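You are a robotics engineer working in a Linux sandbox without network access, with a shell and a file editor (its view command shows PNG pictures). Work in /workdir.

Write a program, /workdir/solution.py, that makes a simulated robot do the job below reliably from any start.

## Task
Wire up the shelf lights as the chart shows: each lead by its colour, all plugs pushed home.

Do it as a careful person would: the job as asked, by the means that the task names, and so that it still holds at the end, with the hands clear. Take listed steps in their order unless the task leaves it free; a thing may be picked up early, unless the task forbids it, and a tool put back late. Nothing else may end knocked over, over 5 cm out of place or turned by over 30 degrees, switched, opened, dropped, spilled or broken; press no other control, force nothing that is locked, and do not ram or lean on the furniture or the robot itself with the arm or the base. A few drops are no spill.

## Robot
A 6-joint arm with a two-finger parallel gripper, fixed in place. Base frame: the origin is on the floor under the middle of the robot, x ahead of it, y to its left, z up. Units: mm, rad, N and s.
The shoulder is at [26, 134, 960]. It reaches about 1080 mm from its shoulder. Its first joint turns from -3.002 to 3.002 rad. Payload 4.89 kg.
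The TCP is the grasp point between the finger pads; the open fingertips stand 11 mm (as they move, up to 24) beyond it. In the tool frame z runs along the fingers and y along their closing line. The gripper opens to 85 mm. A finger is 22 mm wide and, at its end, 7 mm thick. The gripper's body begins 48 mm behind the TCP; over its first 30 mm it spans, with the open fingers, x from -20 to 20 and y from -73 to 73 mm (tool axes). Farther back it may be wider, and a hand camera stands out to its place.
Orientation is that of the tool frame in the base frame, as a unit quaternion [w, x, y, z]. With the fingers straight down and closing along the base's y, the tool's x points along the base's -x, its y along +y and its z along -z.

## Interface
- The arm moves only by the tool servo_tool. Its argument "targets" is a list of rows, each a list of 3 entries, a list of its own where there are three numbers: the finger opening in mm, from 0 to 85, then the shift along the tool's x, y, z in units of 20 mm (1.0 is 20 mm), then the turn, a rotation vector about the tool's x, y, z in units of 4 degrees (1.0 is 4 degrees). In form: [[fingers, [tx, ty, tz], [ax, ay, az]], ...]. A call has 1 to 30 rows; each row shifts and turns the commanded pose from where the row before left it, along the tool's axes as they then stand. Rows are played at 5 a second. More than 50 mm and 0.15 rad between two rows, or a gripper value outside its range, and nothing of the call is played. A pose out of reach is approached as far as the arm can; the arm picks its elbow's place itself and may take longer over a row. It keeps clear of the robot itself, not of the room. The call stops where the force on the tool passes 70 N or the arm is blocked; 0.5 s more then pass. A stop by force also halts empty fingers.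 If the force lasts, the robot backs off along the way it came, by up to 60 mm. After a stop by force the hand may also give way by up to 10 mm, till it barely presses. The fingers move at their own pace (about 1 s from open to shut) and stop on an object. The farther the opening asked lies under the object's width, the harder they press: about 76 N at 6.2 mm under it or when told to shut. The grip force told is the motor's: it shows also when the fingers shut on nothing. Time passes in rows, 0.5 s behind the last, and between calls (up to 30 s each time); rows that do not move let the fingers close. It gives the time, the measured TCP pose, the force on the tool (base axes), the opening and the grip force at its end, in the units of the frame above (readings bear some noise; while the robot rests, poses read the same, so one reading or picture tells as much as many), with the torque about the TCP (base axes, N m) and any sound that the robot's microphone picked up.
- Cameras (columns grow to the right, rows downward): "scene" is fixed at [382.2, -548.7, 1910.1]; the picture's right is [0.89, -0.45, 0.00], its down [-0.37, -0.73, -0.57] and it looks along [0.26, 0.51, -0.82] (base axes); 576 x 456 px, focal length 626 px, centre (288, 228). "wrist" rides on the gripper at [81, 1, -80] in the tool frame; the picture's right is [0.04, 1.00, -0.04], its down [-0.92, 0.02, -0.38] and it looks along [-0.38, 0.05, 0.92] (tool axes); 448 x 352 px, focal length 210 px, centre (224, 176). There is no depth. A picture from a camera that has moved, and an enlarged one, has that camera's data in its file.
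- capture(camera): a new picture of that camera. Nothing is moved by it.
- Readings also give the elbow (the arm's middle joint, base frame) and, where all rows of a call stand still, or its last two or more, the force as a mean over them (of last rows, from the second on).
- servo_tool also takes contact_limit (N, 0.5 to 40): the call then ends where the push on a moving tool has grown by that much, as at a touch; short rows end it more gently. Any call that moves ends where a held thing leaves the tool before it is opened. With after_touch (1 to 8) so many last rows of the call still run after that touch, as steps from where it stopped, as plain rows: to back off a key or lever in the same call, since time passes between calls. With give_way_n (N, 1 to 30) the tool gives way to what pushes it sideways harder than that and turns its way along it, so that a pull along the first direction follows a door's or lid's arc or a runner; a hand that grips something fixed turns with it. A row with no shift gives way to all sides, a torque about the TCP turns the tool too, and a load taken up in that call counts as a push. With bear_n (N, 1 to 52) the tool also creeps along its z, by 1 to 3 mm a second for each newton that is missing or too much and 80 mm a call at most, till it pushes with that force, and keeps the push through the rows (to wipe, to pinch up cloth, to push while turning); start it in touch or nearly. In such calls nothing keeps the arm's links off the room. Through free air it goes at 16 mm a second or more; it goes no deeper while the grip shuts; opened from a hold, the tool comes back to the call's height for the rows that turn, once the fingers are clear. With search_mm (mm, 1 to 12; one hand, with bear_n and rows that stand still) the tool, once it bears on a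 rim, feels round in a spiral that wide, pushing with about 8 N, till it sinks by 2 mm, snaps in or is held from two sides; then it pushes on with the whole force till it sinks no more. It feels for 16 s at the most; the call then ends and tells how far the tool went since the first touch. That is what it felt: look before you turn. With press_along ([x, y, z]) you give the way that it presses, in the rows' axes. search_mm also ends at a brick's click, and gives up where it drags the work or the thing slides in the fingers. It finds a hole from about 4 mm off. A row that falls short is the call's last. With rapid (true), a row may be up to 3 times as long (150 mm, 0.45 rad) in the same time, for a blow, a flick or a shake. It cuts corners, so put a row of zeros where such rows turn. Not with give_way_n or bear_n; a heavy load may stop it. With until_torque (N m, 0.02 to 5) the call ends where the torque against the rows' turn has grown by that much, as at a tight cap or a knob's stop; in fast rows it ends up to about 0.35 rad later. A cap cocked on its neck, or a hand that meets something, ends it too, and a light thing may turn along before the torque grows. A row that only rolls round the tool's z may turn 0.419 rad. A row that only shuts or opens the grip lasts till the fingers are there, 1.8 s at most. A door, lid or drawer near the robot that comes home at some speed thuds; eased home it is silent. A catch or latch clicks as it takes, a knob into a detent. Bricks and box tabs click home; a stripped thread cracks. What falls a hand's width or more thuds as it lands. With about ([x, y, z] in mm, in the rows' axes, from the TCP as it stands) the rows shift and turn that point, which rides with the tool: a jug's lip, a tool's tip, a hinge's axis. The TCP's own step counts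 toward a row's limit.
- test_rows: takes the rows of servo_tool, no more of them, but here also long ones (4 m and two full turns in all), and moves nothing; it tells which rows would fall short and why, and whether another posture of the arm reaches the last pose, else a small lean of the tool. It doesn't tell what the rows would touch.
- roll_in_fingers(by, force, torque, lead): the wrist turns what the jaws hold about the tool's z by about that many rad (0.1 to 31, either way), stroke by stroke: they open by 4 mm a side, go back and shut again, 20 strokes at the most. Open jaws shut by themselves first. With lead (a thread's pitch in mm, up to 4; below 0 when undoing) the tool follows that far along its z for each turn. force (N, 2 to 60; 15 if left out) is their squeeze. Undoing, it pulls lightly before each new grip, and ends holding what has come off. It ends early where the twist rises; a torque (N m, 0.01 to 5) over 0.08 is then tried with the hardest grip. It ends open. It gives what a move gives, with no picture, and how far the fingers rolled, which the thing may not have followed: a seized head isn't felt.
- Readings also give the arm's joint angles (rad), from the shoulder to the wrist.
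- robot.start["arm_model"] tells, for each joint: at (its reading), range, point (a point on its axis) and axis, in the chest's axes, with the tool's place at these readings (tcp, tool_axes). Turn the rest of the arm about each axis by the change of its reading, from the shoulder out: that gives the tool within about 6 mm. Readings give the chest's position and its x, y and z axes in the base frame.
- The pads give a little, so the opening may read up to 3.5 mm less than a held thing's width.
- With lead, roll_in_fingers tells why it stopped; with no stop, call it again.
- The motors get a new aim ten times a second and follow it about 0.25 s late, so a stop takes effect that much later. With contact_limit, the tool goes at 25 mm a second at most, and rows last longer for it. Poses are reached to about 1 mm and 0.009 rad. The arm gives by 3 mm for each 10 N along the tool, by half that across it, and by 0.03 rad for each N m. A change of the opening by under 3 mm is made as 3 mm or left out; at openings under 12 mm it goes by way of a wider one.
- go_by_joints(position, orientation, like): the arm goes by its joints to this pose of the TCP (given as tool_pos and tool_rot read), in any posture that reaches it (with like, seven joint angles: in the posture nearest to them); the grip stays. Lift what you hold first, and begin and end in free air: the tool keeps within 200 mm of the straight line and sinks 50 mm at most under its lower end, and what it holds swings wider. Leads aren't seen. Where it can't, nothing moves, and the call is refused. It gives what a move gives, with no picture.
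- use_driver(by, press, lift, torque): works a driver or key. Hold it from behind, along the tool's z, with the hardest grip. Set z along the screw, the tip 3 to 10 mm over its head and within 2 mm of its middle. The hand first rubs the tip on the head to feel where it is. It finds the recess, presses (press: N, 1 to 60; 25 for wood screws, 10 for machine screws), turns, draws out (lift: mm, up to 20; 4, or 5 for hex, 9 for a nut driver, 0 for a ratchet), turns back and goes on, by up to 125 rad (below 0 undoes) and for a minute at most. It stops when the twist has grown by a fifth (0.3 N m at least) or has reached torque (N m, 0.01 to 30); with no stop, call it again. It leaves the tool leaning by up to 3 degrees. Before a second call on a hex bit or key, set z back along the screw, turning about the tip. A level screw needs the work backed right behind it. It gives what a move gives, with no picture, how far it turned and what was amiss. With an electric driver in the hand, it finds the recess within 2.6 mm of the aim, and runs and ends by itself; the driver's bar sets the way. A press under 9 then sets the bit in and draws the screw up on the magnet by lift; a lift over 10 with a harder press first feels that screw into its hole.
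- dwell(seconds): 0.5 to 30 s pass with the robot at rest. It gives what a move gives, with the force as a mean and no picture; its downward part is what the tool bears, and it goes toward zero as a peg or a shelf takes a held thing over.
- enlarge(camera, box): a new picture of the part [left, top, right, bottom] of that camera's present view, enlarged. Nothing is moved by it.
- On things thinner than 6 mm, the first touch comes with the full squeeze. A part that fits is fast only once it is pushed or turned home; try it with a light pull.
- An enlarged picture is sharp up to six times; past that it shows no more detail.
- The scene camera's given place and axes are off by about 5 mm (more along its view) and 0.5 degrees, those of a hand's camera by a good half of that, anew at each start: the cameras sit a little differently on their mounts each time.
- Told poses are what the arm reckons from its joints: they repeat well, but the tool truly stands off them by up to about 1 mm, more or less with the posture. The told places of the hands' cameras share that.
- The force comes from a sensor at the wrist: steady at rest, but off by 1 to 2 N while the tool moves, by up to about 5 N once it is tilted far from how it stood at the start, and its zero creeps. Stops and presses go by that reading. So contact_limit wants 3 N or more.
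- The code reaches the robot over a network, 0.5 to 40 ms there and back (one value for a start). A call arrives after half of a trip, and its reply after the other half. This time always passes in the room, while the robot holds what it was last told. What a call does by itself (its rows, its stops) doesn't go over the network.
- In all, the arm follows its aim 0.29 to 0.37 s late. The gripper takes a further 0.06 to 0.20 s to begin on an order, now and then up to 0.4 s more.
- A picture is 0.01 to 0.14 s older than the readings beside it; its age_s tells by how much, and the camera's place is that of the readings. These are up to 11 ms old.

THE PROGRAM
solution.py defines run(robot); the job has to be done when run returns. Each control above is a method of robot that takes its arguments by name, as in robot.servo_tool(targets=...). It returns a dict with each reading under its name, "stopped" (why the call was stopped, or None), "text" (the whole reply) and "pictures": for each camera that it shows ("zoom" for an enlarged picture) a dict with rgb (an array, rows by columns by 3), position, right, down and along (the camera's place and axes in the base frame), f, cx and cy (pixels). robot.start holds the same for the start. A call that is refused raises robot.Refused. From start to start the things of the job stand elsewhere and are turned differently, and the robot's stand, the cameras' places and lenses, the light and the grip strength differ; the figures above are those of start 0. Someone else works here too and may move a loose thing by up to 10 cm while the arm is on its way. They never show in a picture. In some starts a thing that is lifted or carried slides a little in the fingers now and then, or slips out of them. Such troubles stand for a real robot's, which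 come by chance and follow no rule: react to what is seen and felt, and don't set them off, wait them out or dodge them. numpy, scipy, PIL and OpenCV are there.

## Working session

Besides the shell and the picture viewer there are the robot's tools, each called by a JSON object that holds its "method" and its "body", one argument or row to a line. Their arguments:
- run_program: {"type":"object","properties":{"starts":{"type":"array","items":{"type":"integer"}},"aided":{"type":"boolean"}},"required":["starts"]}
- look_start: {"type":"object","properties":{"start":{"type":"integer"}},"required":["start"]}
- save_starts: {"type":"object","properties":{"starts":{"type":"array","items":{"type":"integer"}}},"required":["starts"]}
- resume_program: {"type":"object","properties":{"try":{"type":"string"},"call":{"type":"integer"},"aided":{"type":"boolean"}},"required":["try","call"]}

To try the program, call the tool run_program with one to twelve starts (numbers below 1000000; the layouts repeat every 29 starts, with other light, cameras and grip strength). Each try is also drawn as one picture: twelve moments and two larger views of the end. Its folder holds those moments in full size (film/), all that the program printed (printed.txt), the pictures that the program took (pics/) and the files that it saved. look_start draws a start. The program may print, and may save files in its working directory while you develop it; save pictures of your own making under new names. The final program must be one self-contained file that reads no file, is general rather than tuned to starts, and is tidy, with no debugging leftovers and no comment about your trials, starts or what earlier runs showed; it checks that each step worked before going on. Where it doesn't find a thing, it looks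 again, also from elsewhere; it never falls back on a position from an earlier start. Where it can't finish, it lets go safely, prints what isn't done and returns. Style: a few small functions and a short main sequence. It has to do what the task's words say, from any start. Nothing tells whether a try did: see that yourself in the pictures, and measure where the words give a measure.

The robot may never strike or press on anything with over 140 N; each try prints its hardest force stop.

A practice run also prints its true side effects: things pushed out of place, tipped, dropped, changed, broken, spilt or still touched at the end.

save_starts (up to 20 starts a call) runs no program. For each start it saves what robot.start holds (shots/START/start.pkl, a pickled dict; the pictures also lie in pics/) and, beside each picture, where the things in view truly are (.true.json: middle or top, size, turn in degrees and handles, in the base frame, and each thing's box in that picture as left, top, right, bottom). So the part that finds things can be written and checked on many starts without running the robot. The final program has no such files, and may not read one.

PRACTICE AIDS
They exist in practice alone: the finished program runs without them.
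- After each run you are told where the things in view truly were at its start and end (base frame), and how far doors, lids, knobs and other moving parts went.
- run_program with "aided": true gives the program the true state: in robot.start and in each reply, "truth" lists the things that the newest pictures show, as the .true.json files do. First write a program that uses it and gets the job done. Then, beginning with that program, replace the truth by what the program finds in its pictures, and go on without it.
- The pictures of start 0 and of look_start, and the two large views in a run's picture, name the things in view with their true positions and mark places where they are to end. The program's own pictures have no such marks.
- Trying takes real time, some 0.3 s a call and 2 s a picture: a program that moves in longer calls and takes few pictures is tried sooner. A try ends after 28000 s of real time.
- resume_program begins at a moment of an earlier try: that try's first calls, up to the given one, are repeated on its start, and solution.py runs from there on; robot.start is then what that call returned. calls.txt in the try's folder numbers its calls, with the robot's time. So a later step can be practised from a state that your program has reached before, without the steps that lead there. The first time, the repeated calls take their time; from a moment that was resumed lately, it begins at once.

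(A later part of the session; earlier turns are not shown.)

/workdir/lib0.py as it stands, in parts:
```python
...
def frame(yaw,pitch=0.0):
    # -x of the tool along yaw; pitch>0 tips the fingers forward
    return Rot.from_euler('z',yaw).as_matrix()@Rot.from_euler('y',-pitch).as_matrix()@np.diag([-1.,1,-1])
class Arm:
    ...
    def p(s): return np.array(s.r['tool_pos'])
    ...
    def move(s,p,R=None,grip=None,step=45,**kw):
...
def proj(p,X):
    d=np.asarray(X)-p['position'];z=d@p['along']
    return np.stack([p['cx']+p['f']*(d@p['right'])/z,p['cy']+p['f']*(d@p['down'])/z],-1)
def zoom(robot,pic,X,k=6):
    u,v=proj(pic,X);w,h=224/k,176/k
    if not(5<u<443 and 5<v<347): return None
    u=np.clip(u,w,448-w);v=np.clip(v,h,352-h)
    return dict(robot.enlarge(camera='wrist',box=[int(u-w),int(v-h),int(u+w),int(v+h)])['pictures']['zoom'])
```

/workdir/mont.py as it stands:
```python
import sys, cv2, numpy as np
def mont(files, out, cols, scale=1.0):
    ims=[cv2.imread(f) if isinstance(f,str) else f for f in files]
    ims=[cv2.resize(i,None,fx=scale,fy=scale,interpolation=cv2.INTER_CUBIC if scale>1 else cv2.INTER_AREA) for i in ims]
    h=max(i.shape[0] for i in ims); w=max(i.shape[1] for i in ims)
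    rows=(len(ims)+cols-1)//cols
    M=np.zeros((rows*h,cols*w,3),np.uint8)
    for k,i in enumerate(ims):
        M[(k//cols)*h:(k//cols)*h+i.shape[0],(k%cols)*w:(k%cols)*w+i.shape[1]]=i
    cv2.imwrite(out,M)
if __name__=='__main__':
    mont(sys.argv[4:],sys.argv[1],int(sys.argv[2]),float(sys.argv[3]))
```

```bash
cd /workdir/runs/004_start0; grep -E "^move|stopped|tool_pos|mean force|dict" printed.txt | cut -c1-260 | sed 's/the force on the tool changed.*got//' | head -42; grep "{'stopped" printed.txt | sed "s/'truth.*//" | cut -c1-900; ls pics | tail -12; cd ../..; cat > t2.py <<'E'
import pickle,cv2,numpy as np,glob
from mont import mont
V=pickle.load(open('runs/004_start0/views.pkl','rb'))
mont([z['rgb'][76:276,124:324,::-1] for v in V for z in v['z'] if z],'v/a.png',14,0.6)
mont(sorted(glob.glob('runs/004_start0/pics/*.png'))[-5:],'v/b.png',3,1)
E
python3 t2.py
```

```text
move [740. 280. 900.] [739.9 280.3 900.6] [ 0.1  -0.17 -0.13] None [-0.8, -0.7, 0.2] 2.1
move [780. 280. 850.] [780.1 280.2 849.9] [-0.46  0.23  0.  ] None [-0.6, -0.6, 0.4] 3.5
move [780. 280. 810.] [780.1 279.8 809.3] [ 0.22  0.06 -0.06] None [-0.8, -1.4, 0.6] 6.1
move [720. 280. 800.] [719.9 280.5 800.8] [0.36 0.17 0.03] None [-0.6, -1.5, 0.7] 8.3
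move [780. 380. 810.] [779.8 379.4 809.2] [-0.3  -0.27  0.2 ] None [-1.2, -1.1, 0.7] 10.7
move [780. 180. 810.] [779.9 179.8 809.1] [ 0.08  0.06 -0.14] None [-1.0, -0.9, 0.6] 13.4
move [810. 280. 880.] [810.7 279.5 880.4] [-0.03  0.06 -0.11] None [-1.1, -1.1, 0.2] 16.7
move [770. 230. 830.] [769.5 230.2 830.1] [-0.08 -0.11  0.15] None [0.1, -0.2, 0.3] 19.7
move [770. 330. 830.] [770.3 329.9 830.6] [-0.23 -0.36 -0.34] None [-0.4, -1.5, 0.4] 24.1
move [740. 200. 820.] [740.2 200.3 820.1] [-0.15 -0.02  0.21] None [-0.1, -0.5, 0.3] 30.2
move [740. 360. 820.] [740.1 360.4 820.2] [-0.28  0.02  0.01] None [0.0, -0.4, 0.0] 36.2
move [790. 280. 795.] [790.2 280.4 794.9] [0.   0.12 0.  ] None [-0.2, -0.3, 0.1] 40.1
move [790. 500. 820.] [789.9 498.8 820.5] [ 0.33  0.06 -0.09] None [-1.2, -1.3, 0.4] 43.8
move [740.   0. 820.] [739.5   0.  822.6] [-0.11 -0.05  0.03] None [-0.4, -1.1, 0.2] 48.9
move [740.   0. 860.] [740.6   0.1 860.1] [-0.34 -0.11  0.23] None [0.5, -0.3, -0.3] 51.4
dict_keys(['stopped', 'text', 'taken', 'truth', 'pictures'])
{'stopped': None, 'text': 'would fall short: row 1, 2 (row 1: joint 3 at its end (1 is at the shoulder); short by 165.0 mm and 0.0 rad; no clear posture reaches the last pose from here)', 'would fall short': 'row 1, 2 (row 1: joint 3 at its end (1 is at the sh
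{'stopped': None, 'text': 'every row is in reach', 'every row is in reach': '', 'truth': [{'name': 'black lead', 'centre': [644.0, -44.0, 747.0], 'corners': [[660.0, 75.0, 750.0], [619.0, -161.0, 750.0], [619.0, -161.0, 750.0], [660.0, 75.0, 750.0]], 'top_z': 
move [680.   0. 785.] [680.    1.  785.4] [ 0.23  0.23 -0.34] None [-0.2, -0.3, -0.4] 53.9
move [680.   0. 750.] [679.7  -1.1 755.1] [0.11 0.11 0.23] stopped in row 17:  [-0.1, 0.1, 0.5] 59.4
tool_pos: [679.7, -1.1, 755.1]
mean force: [-0.04, -0.15, 0.43]
move [680.   0. 785.] [680.6   0.8 785. ] [-0.23  0.   -0.34] None [-0.1, -0.6, -0.6] 62.4
move [680.   0. 750.] [680.4   0.1 766.7] [-0.23  0.    0.23] stopped in row 12:  [-0.1, -0.5, 0.5] 66.8
tool_pos: [680.4, 0.2, 766.7]
mean force: [-0.09, -0.6, 0.24]
move [680.   0. 785.] [680.3   0.2 784.8] [ 0.34 -0.11 -0.23] None [0.0, -1.3, -0.8] 69.8
move [680.   0. 750.] [680.    0.4 767.9] [ 0.23 -0.11 -0.23] stopped in row 11:  [-0.4, -0.9, 1.4] 74.0
tool_pos: [680.0, 0.4, 768.0]
mean force: [-0.41, -0.67, 0.88]
move [680.   0. 785.] [680.2  -0.1 785.4] [-0.46  0.11  0.34] None [0.0, -0.5, -0.3] 77.0
move [680.   0. 750.] [680.1   0.2 768.5] [ 0.11 -0.11  0.34] stopped in row 11:  [0.5, -0.8, 0.5] 81.2
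tool_pos: [680.1, 0.2, 768.5]
mean force: [0.34, -0.66, 0.59]
move [680.   0. 785.] [680.4  -0.  784.6] [ 0.11 -0.11 -0.23] None [0.3, -0.8, -0.7] 84.3
move [680.   0. 750.] [680.   -0.8 768.1] [-0.11  0.34 -0.23] stopped in row 11:  [0.0, -0.6, 1.3] 88.5
tool_pos: [680.0, -0.8, 768.2]
mean force: [-0.08, -0.75, 0.71]
move [680.   0. 800.] [679.7   0.6 800. ] [ 0.23  0.   -0.23] None [-0.6, -0.5, -0.6] 90.9
move [680.   0. 800.] [680.9   0.1 799.9] [-0.34 -0.23  0.34] None [-0.4, -0.3, -0.7] 92.4
move [680.   0. 800.] [679.6  -0.  799.7] [ 0.05 -0.1   0.09] None [0.2, -0.2, -0.3] 94.7
move [680.   0. 800.] [679.1  -0.8 799.8] [-0.13  0.22 -0.19] None [0.0, -1.1, 0.2] 97.0
{'stopped': None, 'text': 'would fall short: row 1, 2 (row 1: joint 3 at its end (1 is at the shoulder); short by 165.0 mm and 0.0 rad; no clear posture reaches the last pose from here)', 'would fall short': 'row 1, 2 (row 1: joint 3 at its end (1 is at the shoulder); short by 165.0 mm and 0.0 rad; no clear posture reaches the last pose from here)', 
{'stopped': None, 'text': 'every row is in reach', 'every row is in reach': '', 
128_zoom.json
128_zoom.png
159_zoom.json
159_zoom.png
162_zoom.json
162_zoom.png
164_zoom.json
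164_zoom.png
167_zoom.json
167_zoom.png
172_wrist.json
172_wrist.png
```

View /workdir/v/a.png

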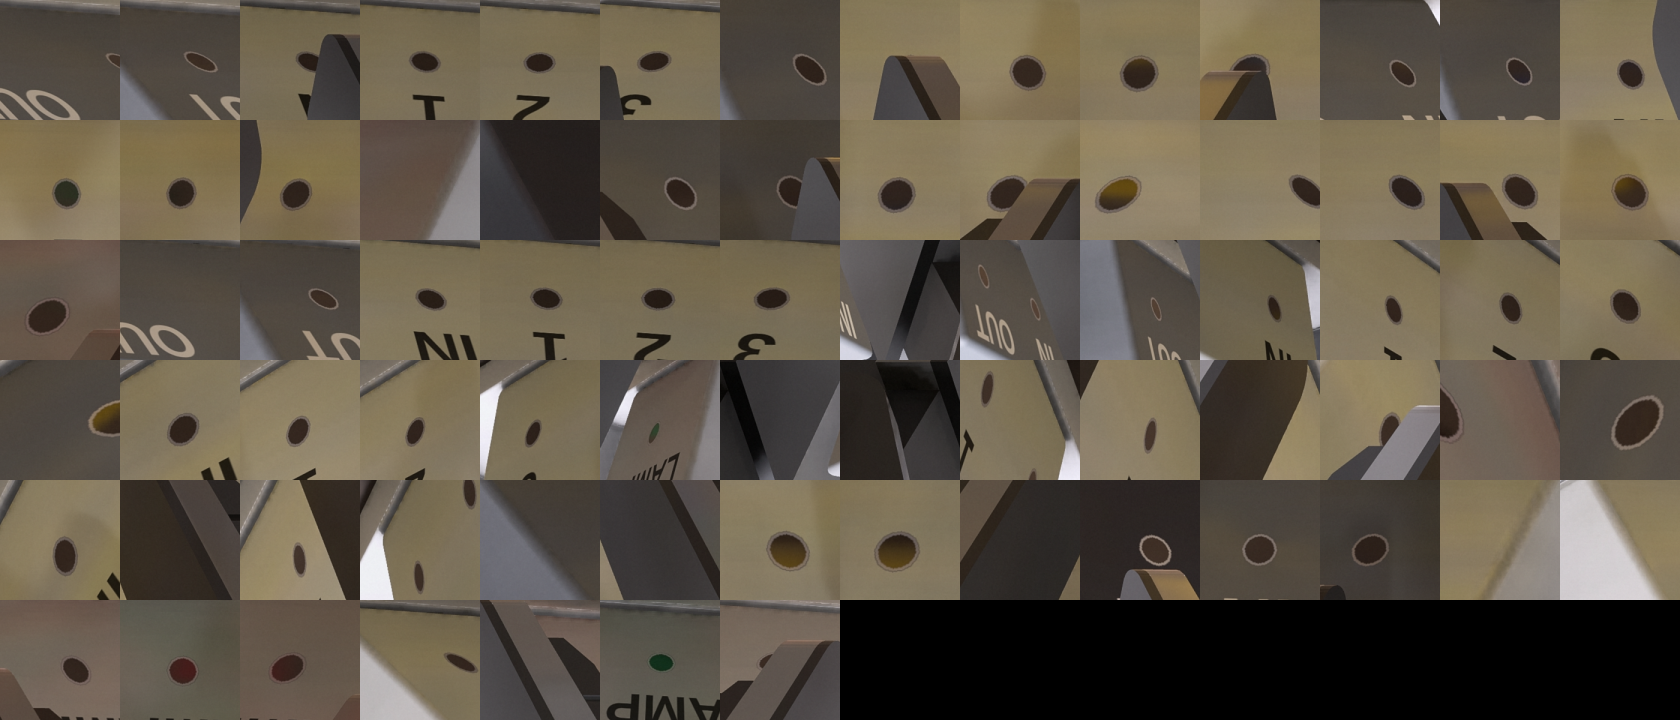

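View /workdir/v/b.png

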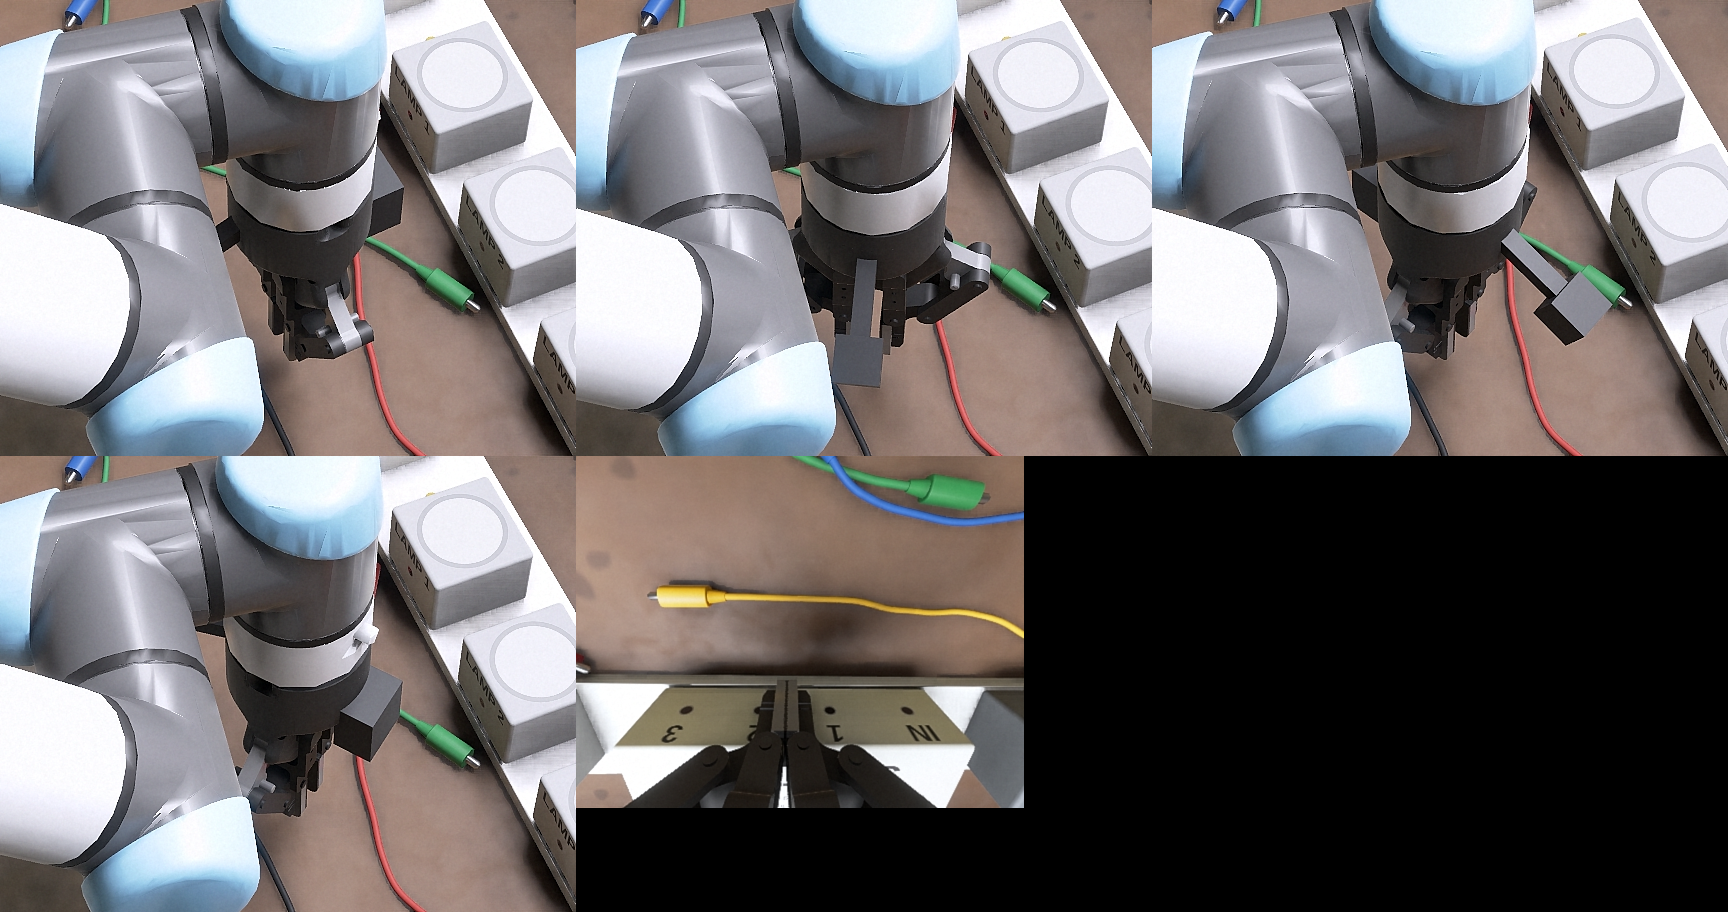

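```bash
cd /workdir; cat > t3.py <<'E'
from lib0 import *
from scipy.optimize import least_squares
from mont import mont
V=pickle.load(open('runs/004_start0/views.pkl','rb'))
S=np.array([[843.3,572.6,780.5],[837.3,484.3,780.5],[834.7,440.6,780.5],[827.8,348.8,780.5],[824.4,300.8,780.5],[821.5,258.6,780.5],[818.5,216.7,780.5],[808.9,103.3,780.5],[802.6,3.9,780.5],[796.2,-96.6,780.5]])
e=S[0]-S[-1];e/=np.linalg.norm(e);up=np.array([0,0,1.])
def rect(p,c,res=0.1,n=100):
    g=np.arange(-n,n+1)*res
    X=c+g[None,:,None]*e+g[:,None,None]*up
    uv=(proj(p,X)-0.5).astype(np.float32)
    return cv2.remap(p['rgb'],uv[...,0],uv[...,1],cv2.INTER_CUBIC,borderMode=cv2.BORDER_REPLICATE),X
obs=[];ims=[]
for vi,v in enumerate(V):
    print(v['R'].T@(v['pic']['position']-v['p']), (v['R'].T@v['pic']['along'])*100,v['pic']['age_s'])
    for si,z in enumerate(v['z']):
        if not z: continue
        im,X=rect(z,S[si]);g=np.log(cv2.GaussianBlur(im.astype(np.float32).mean(2),(0,0),1)+10)
        gx,gy=cv2.Sobel(g,-1,1,0)/8,cv2.Sobel(g,-1,0,1)/8;m=np.hypot(gx,gy)+0.02;gx/=m;gy/=m
        best=(0,)
        for r in np.arange(24,34,1.):
            y,x=np.mgrid[-40:41,-40:41];d=np.hypot(x,y)+1e-6;k=np.exp(-(d-r)**2/2);k/=k.sum()
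            s=cv2.filter2D(gx,-1,k*x/d)+cv2.filter2D(gy,-1,k*y/d)
            i=np.unravel_index(s.argmax(),s.shape)
            if s[i]>best[0]: best=(s[i],r,i)
        d=S[si]-z['position']
        if best[0]>0.65 and d[0]/np.linalg.norm(d)>0.25:
            obs.append((vi,si,z,proj(z,X[best[2]]),best[1]))
            cv2.circle(im,best[2][::-1],2,(255,0,0),-1);ims.append(im[...,::-1])
mont(ims,'v/a.png',14,.6)
def fit(mode):
    def res(x):
        out=[]
        for vi,si,z,uv,_ in obs:
            C=np.stack([z['right'],z['down'],z['along']],1)
            o=z['position']+V[vi]['R']@x[:3];C=C@Rot.from_rotvec(x[3:6]/1000).as_matrix()
            d=C.T@(S[si]+x[8:].reshape(-1,3)[si]-o);n=d[:2]/d[2]
            if mode>0:n=n*(1+x[6]/100+x[7]/100*n@n)
            out+=list((n-(uv-[z['cx'],z['cy']])/z['f'])*d[2])
        return np.r_[out,x[:3]*0.1,x[3:6]*.05,x[6:]*.01]
    r=least_squares(res,np.zeros(38),loss='soft_l1',f_scale=0.3)
    print(r.x[:8],'rms',np.sqrt(np.mean(r.fun[:-38]**2)),np.median(abs(r.fun[:-38])));print(S+r.x[8:].reshape(-1,3))
    return r
fit(0);r=fit(1)
print(np.median([o[4] for o in obs]))
for vi in range(len(V)): print(vi,[(o[1],*np.round(r.fun[2*i:2*i+2],2).tolist()) for i,o in enumerate(obs) if o[0]==vi])
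E
python3 t3.py
```

```text
[ 81.78   1.17 -78.94] [-38.33   4.81  92.24] 0.034
[ 81.35   1.73 -79.21] [-38.29   4.68  92.26] 0.029
[ 81.16   1.63 -79.01] [-38.16   4.4   92.33] 0.037
[ 81.67   1.36 -78.57] [-38.49   4.93  92.16] 0.042
[ 81.49   2.12 -79.18] [-38.29   4.47  92.27] 0.028
[ 81.27   1.6  -78.95] [-38.28   4.62  92.27] 0.015
[ 81.64   1.51 -79.27] [-38.14   4.61  92.32] 0.035
[ 81.25   1.37 -78.69] [-38.29   5.01  92.25] 0.034
[ 81.45   1.91 -78.9 ] [-38.07   4.71  92.35] 0.034
[ 81.42   1.32 -78.86] [-38.5    4.91  92.17] 0.016
[ 81.48   1.6  -79.01] [-38.17   4.51  92.32] 0.028
[ 81.58   1.64 -78.99] [-38.18   4.7   92.31] 0.039
[ 81.67   1.59 -79.16] [-38.25   4.83  92.27] 0.043
[ 81.35   1.65 -78.85] [-38.33   4.73  92.24] 0.032
[-0.63 -0.58  2.52 -2.47 -2.53  2.12  0.   -0.  ] rms 0.1336203686247138 0.09077456494205331
[[846.01 572.18 779.2 ]
 [839.8  483.55 779.06]
 [836.53 439.55 779.02]
 [829.8  347.85 779.25]
 [826.23 300.01 779.29]
 [823.12 257.98 779.39]
 [820.07 215.83 779.35]
 [811.88 102.68 779.26]
 [804.84   2.71 779.09]
 [796.06 -96.28 779.75]]
[-1.06 -0.43  3.21 -1.   -3.11  2.19 -0.48 -0.04] rms 0.1265172060272517 0.08748278743441742
[[846.   572.2  779.05]
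 [839.69 483.55 778.97]
 [836.46 439.51 778.91]
 [829.82 347.87 779.1 ]
 [826.24 300.02 779.14]
 [823.1  257.99 779.25]
 [820.   215.82 779.25]
 [811.84 102.74 779.11]
 [804.76   2.7  778.99]
 [796.01 -96.3  779.65]]
31.0
0 [(1, 0.09, 0.02), (2, -0.0, -0.04), (4, 0.19, 0.04), (5, 0.21, 0.05), (6, 0.21, 0.05)]
1 [(2, -0.11, 0.06), (4, -0.19, 0.04), (5, -0.23, 0.12)]
2 [(1, -0.1, -0.13), (2, -0.13, -0.19), (3, -0.15, -0.14), (4, -0.19, -0.09), (5, -0.15, -0.09), (6, -0.24, -0.07)]
3 [(0, 0.01, -0.1), (1, -0.04, -0.14), (3, 0.02, -0.15), (4, 0.24, -0.11), (5, 0.01, -0.14)]
4 [(3, -0.21, -0.06), (4, -0.21, -0.11), (5, -0.09, 0.08), (6, -0.19, 0.02), (7, 0.08, -0.17)]
5 [(1, 0.04, 0.03), (2, 0.05, -0.08), (3, 0.12, -0.0), (4, 0.1, -0.13), (5, 0.11, -0.12), (6, -0.0, -0.14)]
6 [(1, 0.03, 0.13), (2, 0.04, 0.05), (3, 0.07, 0.09), (4, 0.05, 0.07), (5, 0.13, 0.11), (6, -0.02, 0.03)]
7 [(2, 0.04, 0.05), (3, -0.05, 0.17), (4, -0.11, 0.13), (5, -0.08, 0.07), (6, -0.06, 0.03)]
8 [(3, 0.15, 0.34), (4, 0.14, 0.22), (7, -0.02, -0.12)]
9 [(2, 0.02, -0.0), (3, 0.08, -0.04), (5, 0.03, -0.2), (6, 0.04, -0.32)]
10 [(2, 0.14, 0.04), (4, -0.03, 0.16), (5, -0.03, 0.14)]
11 [(0, -0.01, 0.1), (1, -0.03, 0.05), (2, -0.01, -0.01)]
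12 [(6, -0.12, 0.39), (7, 0.06, 0.16), (8, -0.15, -0.0), (9, -0.0, 0.0)]
13 [(6, 0.32, -0.06), (8, 0.15, 0.0)]
```

```bash
cd /workdir; cat >> lib0.py <<'E'
def ortho(p,c,ex,ey,res,nx,ny):
    X=c+(np.arange(-nx,nx+1)*res)[None,:,None]*np.array(ex)+(np.arange(-ny,ny+1)*res)[:,None,None]*np.array(ey)
    uv=(proj(p,X)-0.5).astype(np.float32)
    return cv2.remap(p['rgb'],uv[...,0],uv[...,1],cv2.INTER_CUBIC)
E
cat lib0.py > solution.py; cat >> solution.py <<'E'
def brief(r): return {k:r.get(k) for k in ('time','tool_pos','wrist_force','mean force','moment','grip_width','gripper_force','stopped')}, [l for l in r['text'].split('\n') if l.split(':')[0] not in ('time','tool_pos','tool_rot','wrist_force','mean force','moment','grip_width','gripper_force','joint angles','elbow','chest position','chest axes',"joints allow a turn about the tool's z of")]
def run(robot):
    a=Arm(robot)
    sc=robot.start['pictures']['scene']
    def snap(n,X):
        r=robot.capture(camera='wrist');pic=dict(r['pictures']['wrist'])
        z=zoom(robot,pic,X,4)
        u,v=proj(sc,X)
        s=robot.enlarge(camera='scene',box=[int(u-48),int(v-38),int(u+48),int(v+38)])['pictures']['zoom']
        pickle.dump(dict(p=a.p,R=a.R,pic=pic,z=z,s=dict(s)),open(n+'.pkl','wb'))
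        print(n,[(t['centre'],t['tilt']) for t in r['truth'] if t['name']=='yellow plug'])
    zt=744.2;ny=-0.073;n=np.array([np.cos(ny),np.sin(ny),0])
    for k,(S,pit,off) in enumerate([([811.88,102.68,779.26],0.0,[0,0,0]),([826.23,300.01,779.29],0.45,[0,1.5,1.0])]):
        S=np.array(S)+off
        a.move(np.array([650,300,1000.]),frame(0,0),grip=30)
        T=robot.capture(camera='wrist')['truth']
        c=sorted([np.array(t['centre']) for t in T if t['name']=='yellow plug'],key=lambda c:c[1])[k]
        e=min([np.array(q) for t in T if t['name']=='yellow lead' for q in t['corners']],key=lambda q:np.linalg.norm(q-c))
        yaw=np.arctan2(*(c-e)[1::-1]);d=np.array([np.cos(yaw),np.sin(yaw),0]);c[2]=zt+6.25
        print(c,e,yaw)
        a.move(c+d*80+[0,0,80],frame(yaw,-0.2));snap(f'top{k}',c)
        R=frame(yaw,pit)
        front=c+d*13.5
        fc=R@[-11,0,24.];rc=R@[11,0,24.]
        p=front-d*(3+fc@d);p[2]=zt+1.2-rc[2]
        a.move(p+[0,0,30],R);snap(f'pre{k}',c)
        a.move(p,R,contact_limit=5,step=5)
        a.move(a.p,grip=0);print(brief(a.r));snap(f'grip{k}',c)
        tip=a.R.T@(front+d*9.5-a.p);print('tip',tip)
        a.move(a.p+[0,0,60])
        R=frame(ny,pit)
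        a.move(S-n*50-R@tip+[0,0,20],R)
        a.move(S-n*6-R@tip,R);a.move(S-n*5-R@tip,R);snap(f'near{k}',S-n*20)
        for i in range(10):
            a.move(S+n*(-2+2*i)-R@tip,R,contact_limit=30);print(brief(a.r))
            if np.linalg.norm(a.r['wrist_force'])>35: break
        snap(f'in{k}',S-n*10)
        a.r=robot.servo_tool(targets=[[0,[0,0,0],[0,0,0]]]*5,bear_n=30,search_mm=4,press_along=list(R.T@n));print(brief(a.r))
        snap(f'home{k}',S-n*10)
        a.move(a.p,grip=25);print(brief(a.r))
        a.move(a.p+[0,0,50]-n*10)
        a.move(S+[60,0,90],frame(ny,-0.1));snap(f'end{k}',S-n*10)
E
```

```text
(no output)
```

{"method": "run_program", "body": {
  "starts": [0],
  "aided": true
}}

```text
start 0: the program ran to its end; ended at 81 s after 90 calls; force stops 0; side effects: none; picture: runs/005_start0/film.png
truly, at the start (base frame, mm): black lead middle [644.0, -44.0, 747.0]; black plug middle [663.0, 95.0, 750.0], turned 166.0 degrees; black plug middle [614.0, -181.0, 750.0], turned -11.0 degrees; red lead middle [735.0, -2.0, 749.0]; red plug middle [794.0, 123.0, 751.0], turned -108.0 degrees; red plug middle [733.0, -137.0, 750.0], turned -167.0 degrees; yellow lead middle [781.0, 397.0, 747.0]; yellow plug middle [773.0, 572.0, 750.0], turned -163.0 degrees; yellow plug middle [759.0, 218.0, 750.0], turned 133.0 degrees; green lead middle [707.0, 178.0, 747.0]; green plug middle [711.0, 366.0, 750.0], turned 163.0 degrees; green plug middle [783.0, 0.0, 750.0], turned 28.0 degrees; blue lead middle [694.0, 491.0, 747.0]; blue plug middle [659.0, 708.0, 750.0], turned 7.0 degrees; blue plug middle [677.0, 290.0, 751.0], turned 135.0 degrees
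truly, at the end (base frame, mm): black lead middle [644.0, -44.0, 747.0]; black plug middle [663.0, 95.0, 750.0], turned 166.0 degrees; black plug middle [614.0, -181.0, 750.0], turned -11.0 degrees; red lead middle [735.0, -2.0, 749.0]; red plug middle [794.0, 123.0, 751.0], turned -108.0 degrees; red plug middle [733.0, -137.0, 750.0], turned -167.0 degrees; yellow lead middle [722.0, 208.0, 762.0]; yellow plug middle [813.0, 301.0, 779.0], turned -93.0 degrees; yellow plug middle [798.0, 104.0, 779.0], turned -118.0 degrees; green lead middle [706.0, 179.0, 747.0]; green plug middle [783.0, 0.0, 750.0], turned 28.0 degrees; blue lead middle [704.0, 490.0, 747.0]; blue plug middle [659.0, 704.0, 750.0], turned 17.0 degrees; blue plug middle [674.0, 286.0, 751.0], turned 138.0 degrees; wiring chart middle [1062.0, 144.0, 878.0], turned -85.0 degrees
 None}, [])
move [802.02 303.37 803.16] [801.9 302.9 802.2] [-0.23 -0.46  0.01] None [-9.2, -7.0, -5.5] 56.1
({'time': 56.1, 'tool_pos': [801.9, 302.9, 802.2], 'wrist_force': [-9.2, -7.0, -5.5], 'mean force': None, 'moment': [0.05, 0.14, -0.08], 'grip_width': 12.7, 'gripper_force': 75.9, 'stopped': None}, [])
move [804.02 303.23 803.16] [803.4 302.5 802. ] [-0.2  -0.23  0.12] None [-9.7, -8.3, -6.4] 57.0
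({'time': 57.0, 'tool_pos': [803.4, 302.5, 802.0], 'wrist_force': [-9.7, -8.3, -6.4], 'mean force': None, 'moment': [0.03, 0.2, -0.11], 'grip_width': 12.7, 'gripper_force': 75.5, 'stopped': None}, ['heard: snap'])
move [806.01 303.08 803.16] [803.4 302.5 801.9] [ 0.   -0.1  -0.05] None [-18.7, -11.5, -6.3] 57.9
({'time': 57.9, 'tool_pos': [803.4, 302.5, 801.9], 'wrist_force': [-18.7, -11.5, -6.3], 'mean force': None, 'moment': [-0.04, 0.38, -0.16], 'grip_width': 12.7, 'gripper_force': 75.5, 'stopped': None}, [])
move [808.01 302.94 803.16] [803.6 302.7 802.2] [-0.1  -0.68  0.09] None [-30.3, -13.9, -6.3] 58.7
({'time': 58.7, 'tool_pos': [803.6, 302.7, 802.2], 'wrist_force': [-30.3, -13.9, -6.3], 'mean force': None, 'moment': [-0.06, 0.59, -0.17], 'grip_width': 12.7, 'gripper_force': 75.9, 'stopped': None}, [])
move [810.   302.79 803.16] [803.8 302.9 802.4] [-0.29 -1.15  0.38] None [-50.1, -16.0, -5.6] 59.6
({'time': 59.6, 'tool_pos': [803.8, 302.9, 802.4], 'wrist_force': [-50.1, -16.0, -5.6], 'mean force': None, 'moment': [-0.16, 0.92, -0.17], 'grip_width': 12.7, 'gripper_force': 76.0, 'stopped': None}, [])
in1 [([813.0, 302.0, 780.0], 88), ([798.0, 104.0, 779.0], 92)]
({'time': 76.6, 'tool_pos': [801.6, 300.1, 801.3], 'wrist_force': [-7.2, 0.7, 5.6], 'mean force': [-9.38, -2.0, -0.33], 'moment': [0.19, -0.09, 0.11], 'grip_width': 12.5, 'gripper_force': 75.9, 'stopped': None}, ['the tool went since the first touch: [-2.2, -3.0, -1.3]'])
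home1 [([813.0, 301.0, 779.0], 90), ([798.0, 104.0, 779.0], 92)]
move [801.6 300.1 801.3] [801.6 300.2 801.4] [ 0.11 -0.   -0.03] None [-1.0, -1.3, 0.0] 78.3
({'time': 78.3, 'tool_pos': [801.6, 300.2, 801.4], 'wrist_force': [-1.0, -1.3, 0.0], 'mean force': [-1.28, -1.39, 0.04], 'moment': [0.14, -0.11, 0.06], 'grip_width': 25.2, 'gripper_force': 0.2, 'stopped': None}, [])
move [791.63 300.93 851.4 ] [792.6 300.2 846.9] [-0.42 -0.24  0.22] None [-0.7, -1.2, 0.0] 79.4
move [886.23 301.51 870.29] [885.8 300.4 870.1] [ 0.04  0.45 -0.06] None [0.2, -0.8, -0.4] 81.0
end1 [([813.0, 301.0, 779.0], 90), ([798.0, 104.0, 779.0], 92)]
```

```bash
cd /workdir/runs/005_start0; sed "s/'mean force': None, //; s/'stopped': None//; s/'time': [0-9.]*, //;s/wrist_force/F/;s/grip_width/w/;s/gripper_force/g/" printed.txt | grep -v "^move" | cut -c1-250|head -40; cd ../..; cat > t2.py <<'E'
import pickle,cv2,numpy as np,glob
from mont import mont
ims=[]
for k in (0,1):
  for key in ('z','s'):
    for n in ('top','pre','grip','near','home','end'):
        d=pickle.load(open(f'runs/005_start0/{n}{k}.pkl','rb'))
        ims.append(cv2.resize(d[key]['rgb'][...,::-1],(448,352)) if d[key] else np.zeros((352,448,3),np.uint8))
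mont(ims,'v/a.png',6,0.72)
E
python3 t2.py
```

```text
[759.   218.   750.45] [760. 239. 750.] -1.6183794300718801
top0 [([773.0, 572.0, 750.0], 90), ([759.0, 218.0, 750.0], 90)]
pre0 [([773.0, 572.0, 750.0], 90), ([759.0, 218.0, 750.0], 90)]
({'tool_pos': [759.3, 218.3, 769.8], 'F': [-0.5, -0.6, 0.5], 'mean force': [-0.48, -0.47, 0.5], 'moment': [0.07, -0.06, 0.0], 'w': 12.5, 'g': 75.4, }, [])
grip0 [([773.0, 572.0, 750.0], 90), ([759.0, 218.0, 750.0], 90)]
tip [-23.21  -0.33  19.48]
near0 [([739.0, 400.0, 750.0], 90), ([784.0, 105.0, 779.0], 90)]
({'tool_pos': [786.7, 104.8, 798.6], 'F': [-0.2, -0.1, -0.5], 'moment': [0.0, -0.03, 0.01], 'w': 12.5, 'g': 76.1, }, [])
({'tool_pos': [788.5, 105.3, 798.9], 'F': [-0.5, 0.1, -0.1], 'moment': [-0.03, -0.08, 0.0], 'w': 12.5, 'g': 75.9, }, [])
({'tool_pos': [790.5, 104.4, 798.6], 'F': [-2.3, 1.8, 0.4], 'moment': [0.01, -0.1, 0.04], 'w': 12.5, 'g': 75.9, }, [])
({'tool_pos': [791.8, 104.5, 798.9], 'F': [-4.3, 0.9, 0.1], 'moment': [0.02, -0.08, 0.02], 'w': 12.5, 'g': 76.0, }, [])
({'tool_pos': [793.8, 104.3, 799.1], 'F': [-7.9, 0.7, 0.8], 'moment': [0.06, 0.12, 0.01], 'w': 12.5, 'g': 75.4, }, [])
({'tool_pos': [797.3, 104.0, 799.0], 'F': [-8.6, 0.8, 0.1], 'moment': [0.08, 0.06, 0.03], 'w': 12.5, 'g': 75.3, }, ['heard: snap'])
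({'tool_pos': [798.5, 104.0, 798.9], 'F': [-8.3, 0.9, 2.4], 'moment': [0.01, 0.05, 0.0], 'w': 12.5, 'g': 75.6, }, [])
({'tool_pos': [798.7, 104.0, 798.9], 'F': [-16.2, 0.0, 4.4], 'moment': [0.04, 0.05, 0.04], 'w': 12.5, 'g': 75.9, }, [])
({'tool_pos': [798.8, 103.9, 799.1], 'F': [-25.6, 0.8, 6.5], 'moment': [0.02, 0.27, 0.0], 'w': 12.5, 'g': 75.5, }, [])
({'tool_pos': [798.9, 104.0, 799.1], 'F': [-49.0, -0.4, 11.2], 'moment': [0.01, 0.43, -0.03], 'w': 12.5, 'g': 75.5, }, [])
in0 [([738.0, 398.0, 750.0], 90), ([798.0, 104.0, 779.0], 89)]
({'tool_pos': [797.8, 102.6, 798.1], 'F': [-1.5, -0.1, -0.5], 'mean force': [-10.99, 1.08, -1.77], 'moment': [0.05, 0.06, -0.03], 'w': 12.5, 'g': 75.8, 'stopped': 'stopped in row 5: it sank and bears again, or is held from two sides; the commanded po
home0 [([738.0, 398.0, 750.0], 90), ([798.0, 104.0, 779.0], 92)]
({'tool_pos': [797.9, 102.6, 797.6], 'F': [-0.1, 0.0, -0.4], 'mean force': [-0.4, -0.27, -0.42], 'moment': [0.0, -0.02, 0.01], 'w': 24.7, 'g': 0.1, }, [])
end0 [([738.0, 398.0, 750.0], 90), ([798.0, 104.0, 779.0], 92)]
[738.   398.   750.45] [731. 378. 750.] 1.2341215074081695
top1 [([738.0, 398.0, 750.0], 90), ([798.0, 104.0, 779.0], 92)]
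pre1 [([738.0, 398.0, 750.0], 90), ([798.0, 104.0, 779.0], 92)]
({'tool_pos': [734.8, 389.2, 773.2], 'F': [-1.8, 1.1, 3.3], 'mean force': [-1.53, 0.75, 3.27], 'moment': [0.01, 0.04, 0.01], 'w': 12.7, 'g': 75.7, }, [])
grip1 [([738.0, 398.0, 751.0], 90), ([798.0, 104.0, 779.0], 92)]
tip [-19.12  -0.09  34.63]
near1 [([799.0, 304.0, 780.0], 90), ([798.0, 104.0, 779.0], 92)]
({'tool_pos': [792.2, 303.8, 802.9], 'F': [-0.4, -0.6, 0.5], 'moment': [0.05, -0.04, 0.02], 'w': 12.7, 'g': 75.9, }, [])
({'tool_pos': [793.5, 304.3, 803.7], 'F': [-1.4, -1.1, 0.4], 'moment': [0.1, -0.15, 0.05], 'w': 12.7, 'g': 75.8, }, [])
({'tool_pos': [795.4, 304.2, 802.6], 'F': [-3.3, -1.7, -0.6], 'moment': [0.05, 0.0, 0.01], 'w': 12.7, 'g': 75.5, }, [])
({'tool_pos': [797.7, 302.8, 802.1], 'F': [-5.6, -3.3, -1.9], 'moment': [0.03, 0.04, -0.03], 'w': 12.7, 'g': 75.7, }, [])
({'tool_pos': [799.2, 303.0, 802.1], 'F': [-9.0, -6.3, -2.6], 'moment': [0.02, 0.18, -0.11], 'w': 12.7, 'g': 75.4, }, [])
({'tool_pos': [801.9, 302.9, 802.2], 'F': [-9.2, -7.0, -5.5], 'moment': [0.05, 0.14, -0.08], 'w': 12.7, 'g': 75.9, }, [])
({'tool_pos': [803.4, 302.5, 802.0], 'F': [-9.7, -8.3, -6.4], 'moment': [0.03, 0.2, -0.11], 'w': 12.7, 'g': 75.5, }, ['heard: snap'])
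({'tool_pos': [803.4, 302.5, 801.9], 'F': [-18.7, -11.5, -6.3], 'moment': [-0.04, 0.38, -0.16], 'w': 12.7, 'g': 75.5, }, [])
({'tool_pos': [803.6, 302.7, 802.2], 'F': [-30.3, -13.9, -6.3], 'moment': [-0.06, 0.59, -0.17], 'w': 12.7, 'g': 75.9, }, [])
({'tool_pos': [803.8, 302.9, 802.4], 'F': [-50.1, -16.0, -5.6], 'moment': [-0.16, 0.92, -0.17], 'w': 12.7, 'g': 76.0, }, [])
in1 [([813.0, 302.0, 780.0], 88), ([798.0, 104.0, 779.0], 92)]
```

View /workdir/v/a.png

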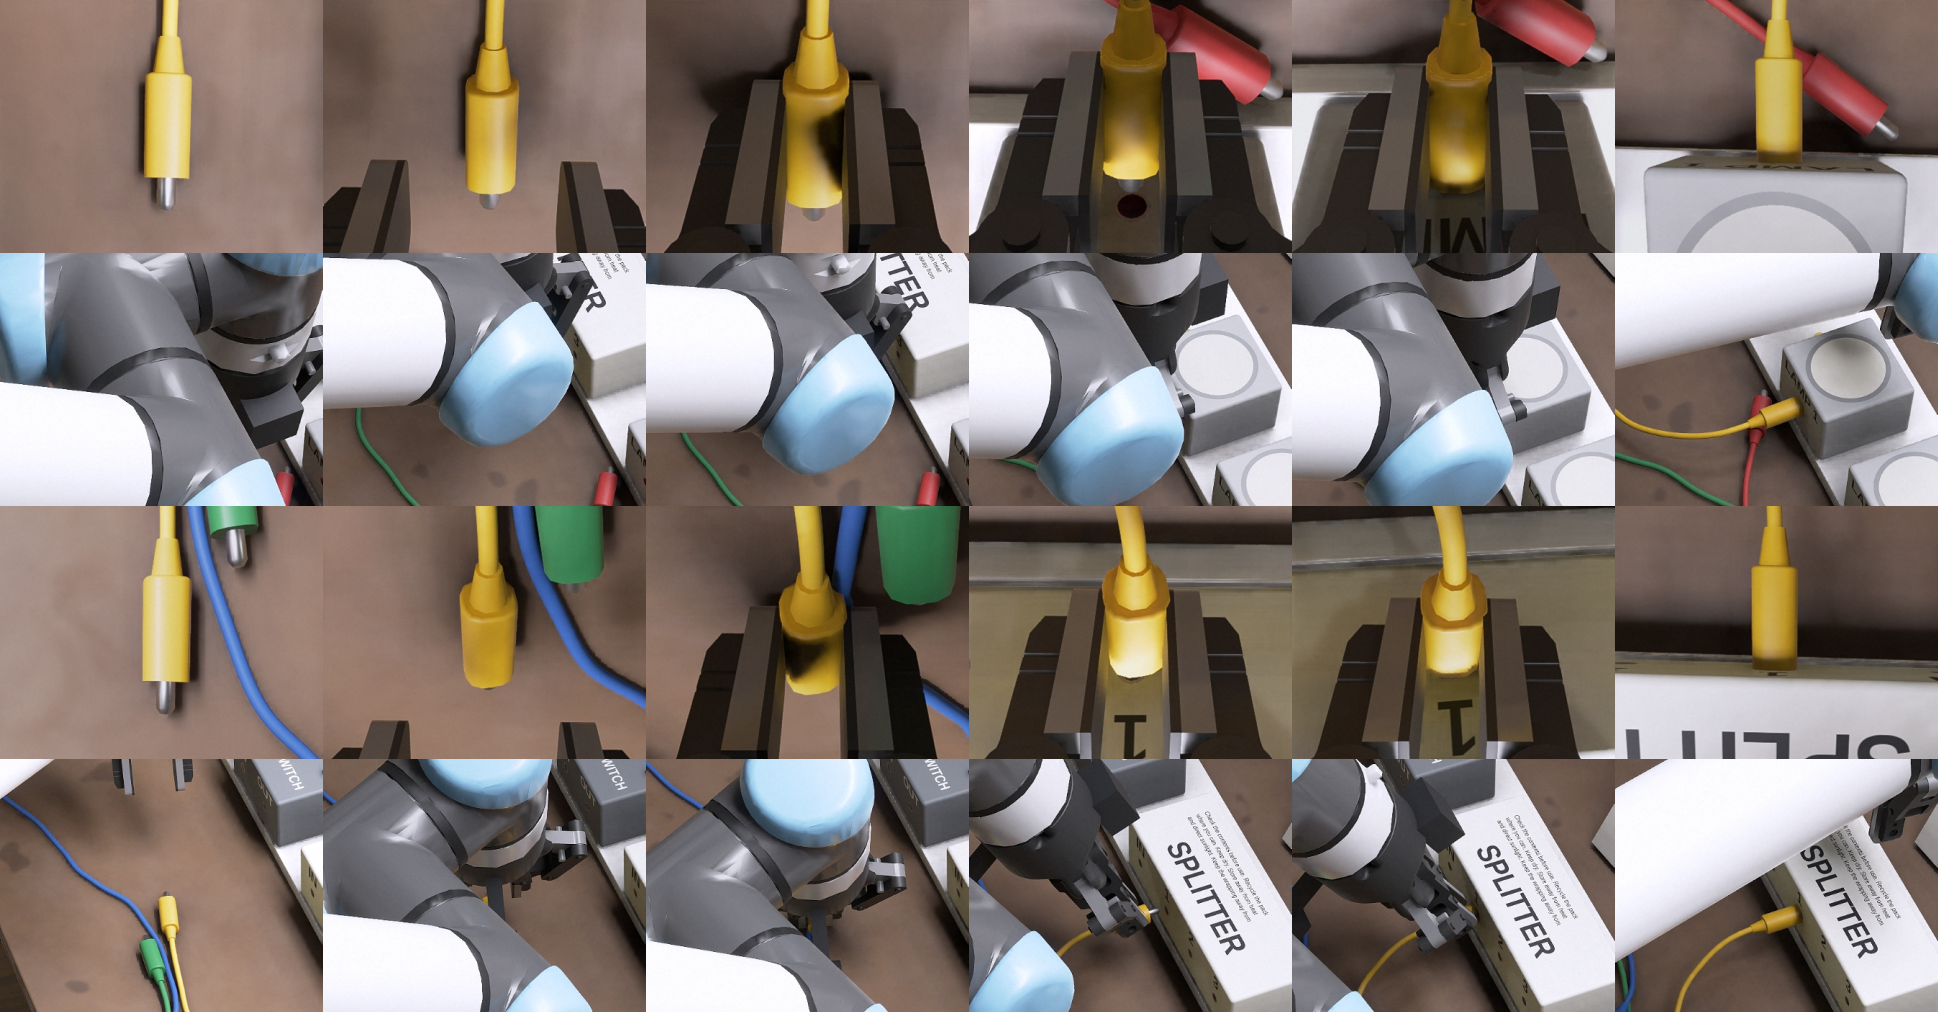

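```bash
cd /workdir; cat > st.py <<'E'
import pickle,json,numpy as np
np.set_printoptions(precision=0,suppress=True,linewidth=200)
o=[]
for s in range(29):
    d=pickle.load(open(f'shots/{s}/start.pkl','rb'))
    c=d['pictures']['scene']
    t=json.load(open(f'shots/{s}/pics/000_scene.true.json'))['things']
    P=np.array([x['centre'] for x in t if 'plug' in x['name']])
    X=c['position']+c['along']*(780-c['position'][2])/c['along'][2]
    o.append((X-P.mean(0))[:2])
print(np.array(o).T)
for s in (29,58,1000):
    d=pickle.load(open(f'shots/{s}/start.pkl','rb'))
    t=json.load(open(f'shots/{s}/pics/000_scene.true.json'))['things']
    print(d['tool_pos'],d['pictures']['scene']['position'],[(x['centre'],x['size'][2]) for x in t if 'plug' in x['name']][:4])
E
sleep 1
```

```text
(no output)
```

{"method": "save_starts", "body": {
  "starts": [29,58,1000,87,116,145]
}}

```text
shots/29: start.pkl, pics/000_scene.true.json, pics/000_wrist.true.json
shots/58: start.pkl, pics/000_scene.true.json, pics/000_wrist.true.json
shots/1000: start.pkl, pics/000_scene.true.json, pics/000_wrist.true.json
shots/87: start.pkl, pics/000_scene.true.json, pics/000_wrist.true.json
shots/116: start.pkl, pics/000_scene.true.json, pics/000_wrist.true.json
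shots/145: start.pkl, pics/000_scene.true.json, pics/000_wrist.true.json
```

```bash
cd /workdir; python3 st.py; python3 mont.py v/a.png 3 0.8 shots/{0,29,58,87,116,145}/pics/000_scene.png
```

```text
[[  25.    6.   27.  -14.  -57.   38.   -2.  -65.    6. -108.   49.   82.   -1.    6.   12.  -17.  -38.  -65.    8.    4.    3.    8.  -27.   11.   12.   37.   86.   -5.   -7.]
 [ -47.   -0.   32.   16.    0.   -9.   64.   16.   12.  -28.  -14.   93.  -48.   45.  -24.  -47.   82.   -5.  -47.    8.    9.   43.   32.  -51.    9.   46.   26.   73.  -44.]]
[377.2, 406.2, 1039.3] [ 235. -280. 1581.] [([663.0, 97.0, 750.0], 46.0), ([614.0, -180.0, 750.0], 46.0), ([794.0, 122.0, 751.0], 46.0), ([733.0, -136.0, 750.0], 46.0)]
[522.5, 202.4, 1047.9] [ 283. -376. 1502.] [([664.0, 101.0, 750.0], 46.0), ([614.0, -174.0, 750.0], 46.0), ([794.0, 122.0, 751.0], 46.0), ([735.0, -131.0, 750.0], 46.0)]
[281.8, 364.3, 1067.3] [ 166. -471. 1877.] [([510.0, 141.0, 756.0], 47.0), ([636.0, -107.0, 756.0], 47.0), ([633.0, 231.0, 756.0], 47.0), ([671.0, -45.0, 756.0], 47.0)]
```

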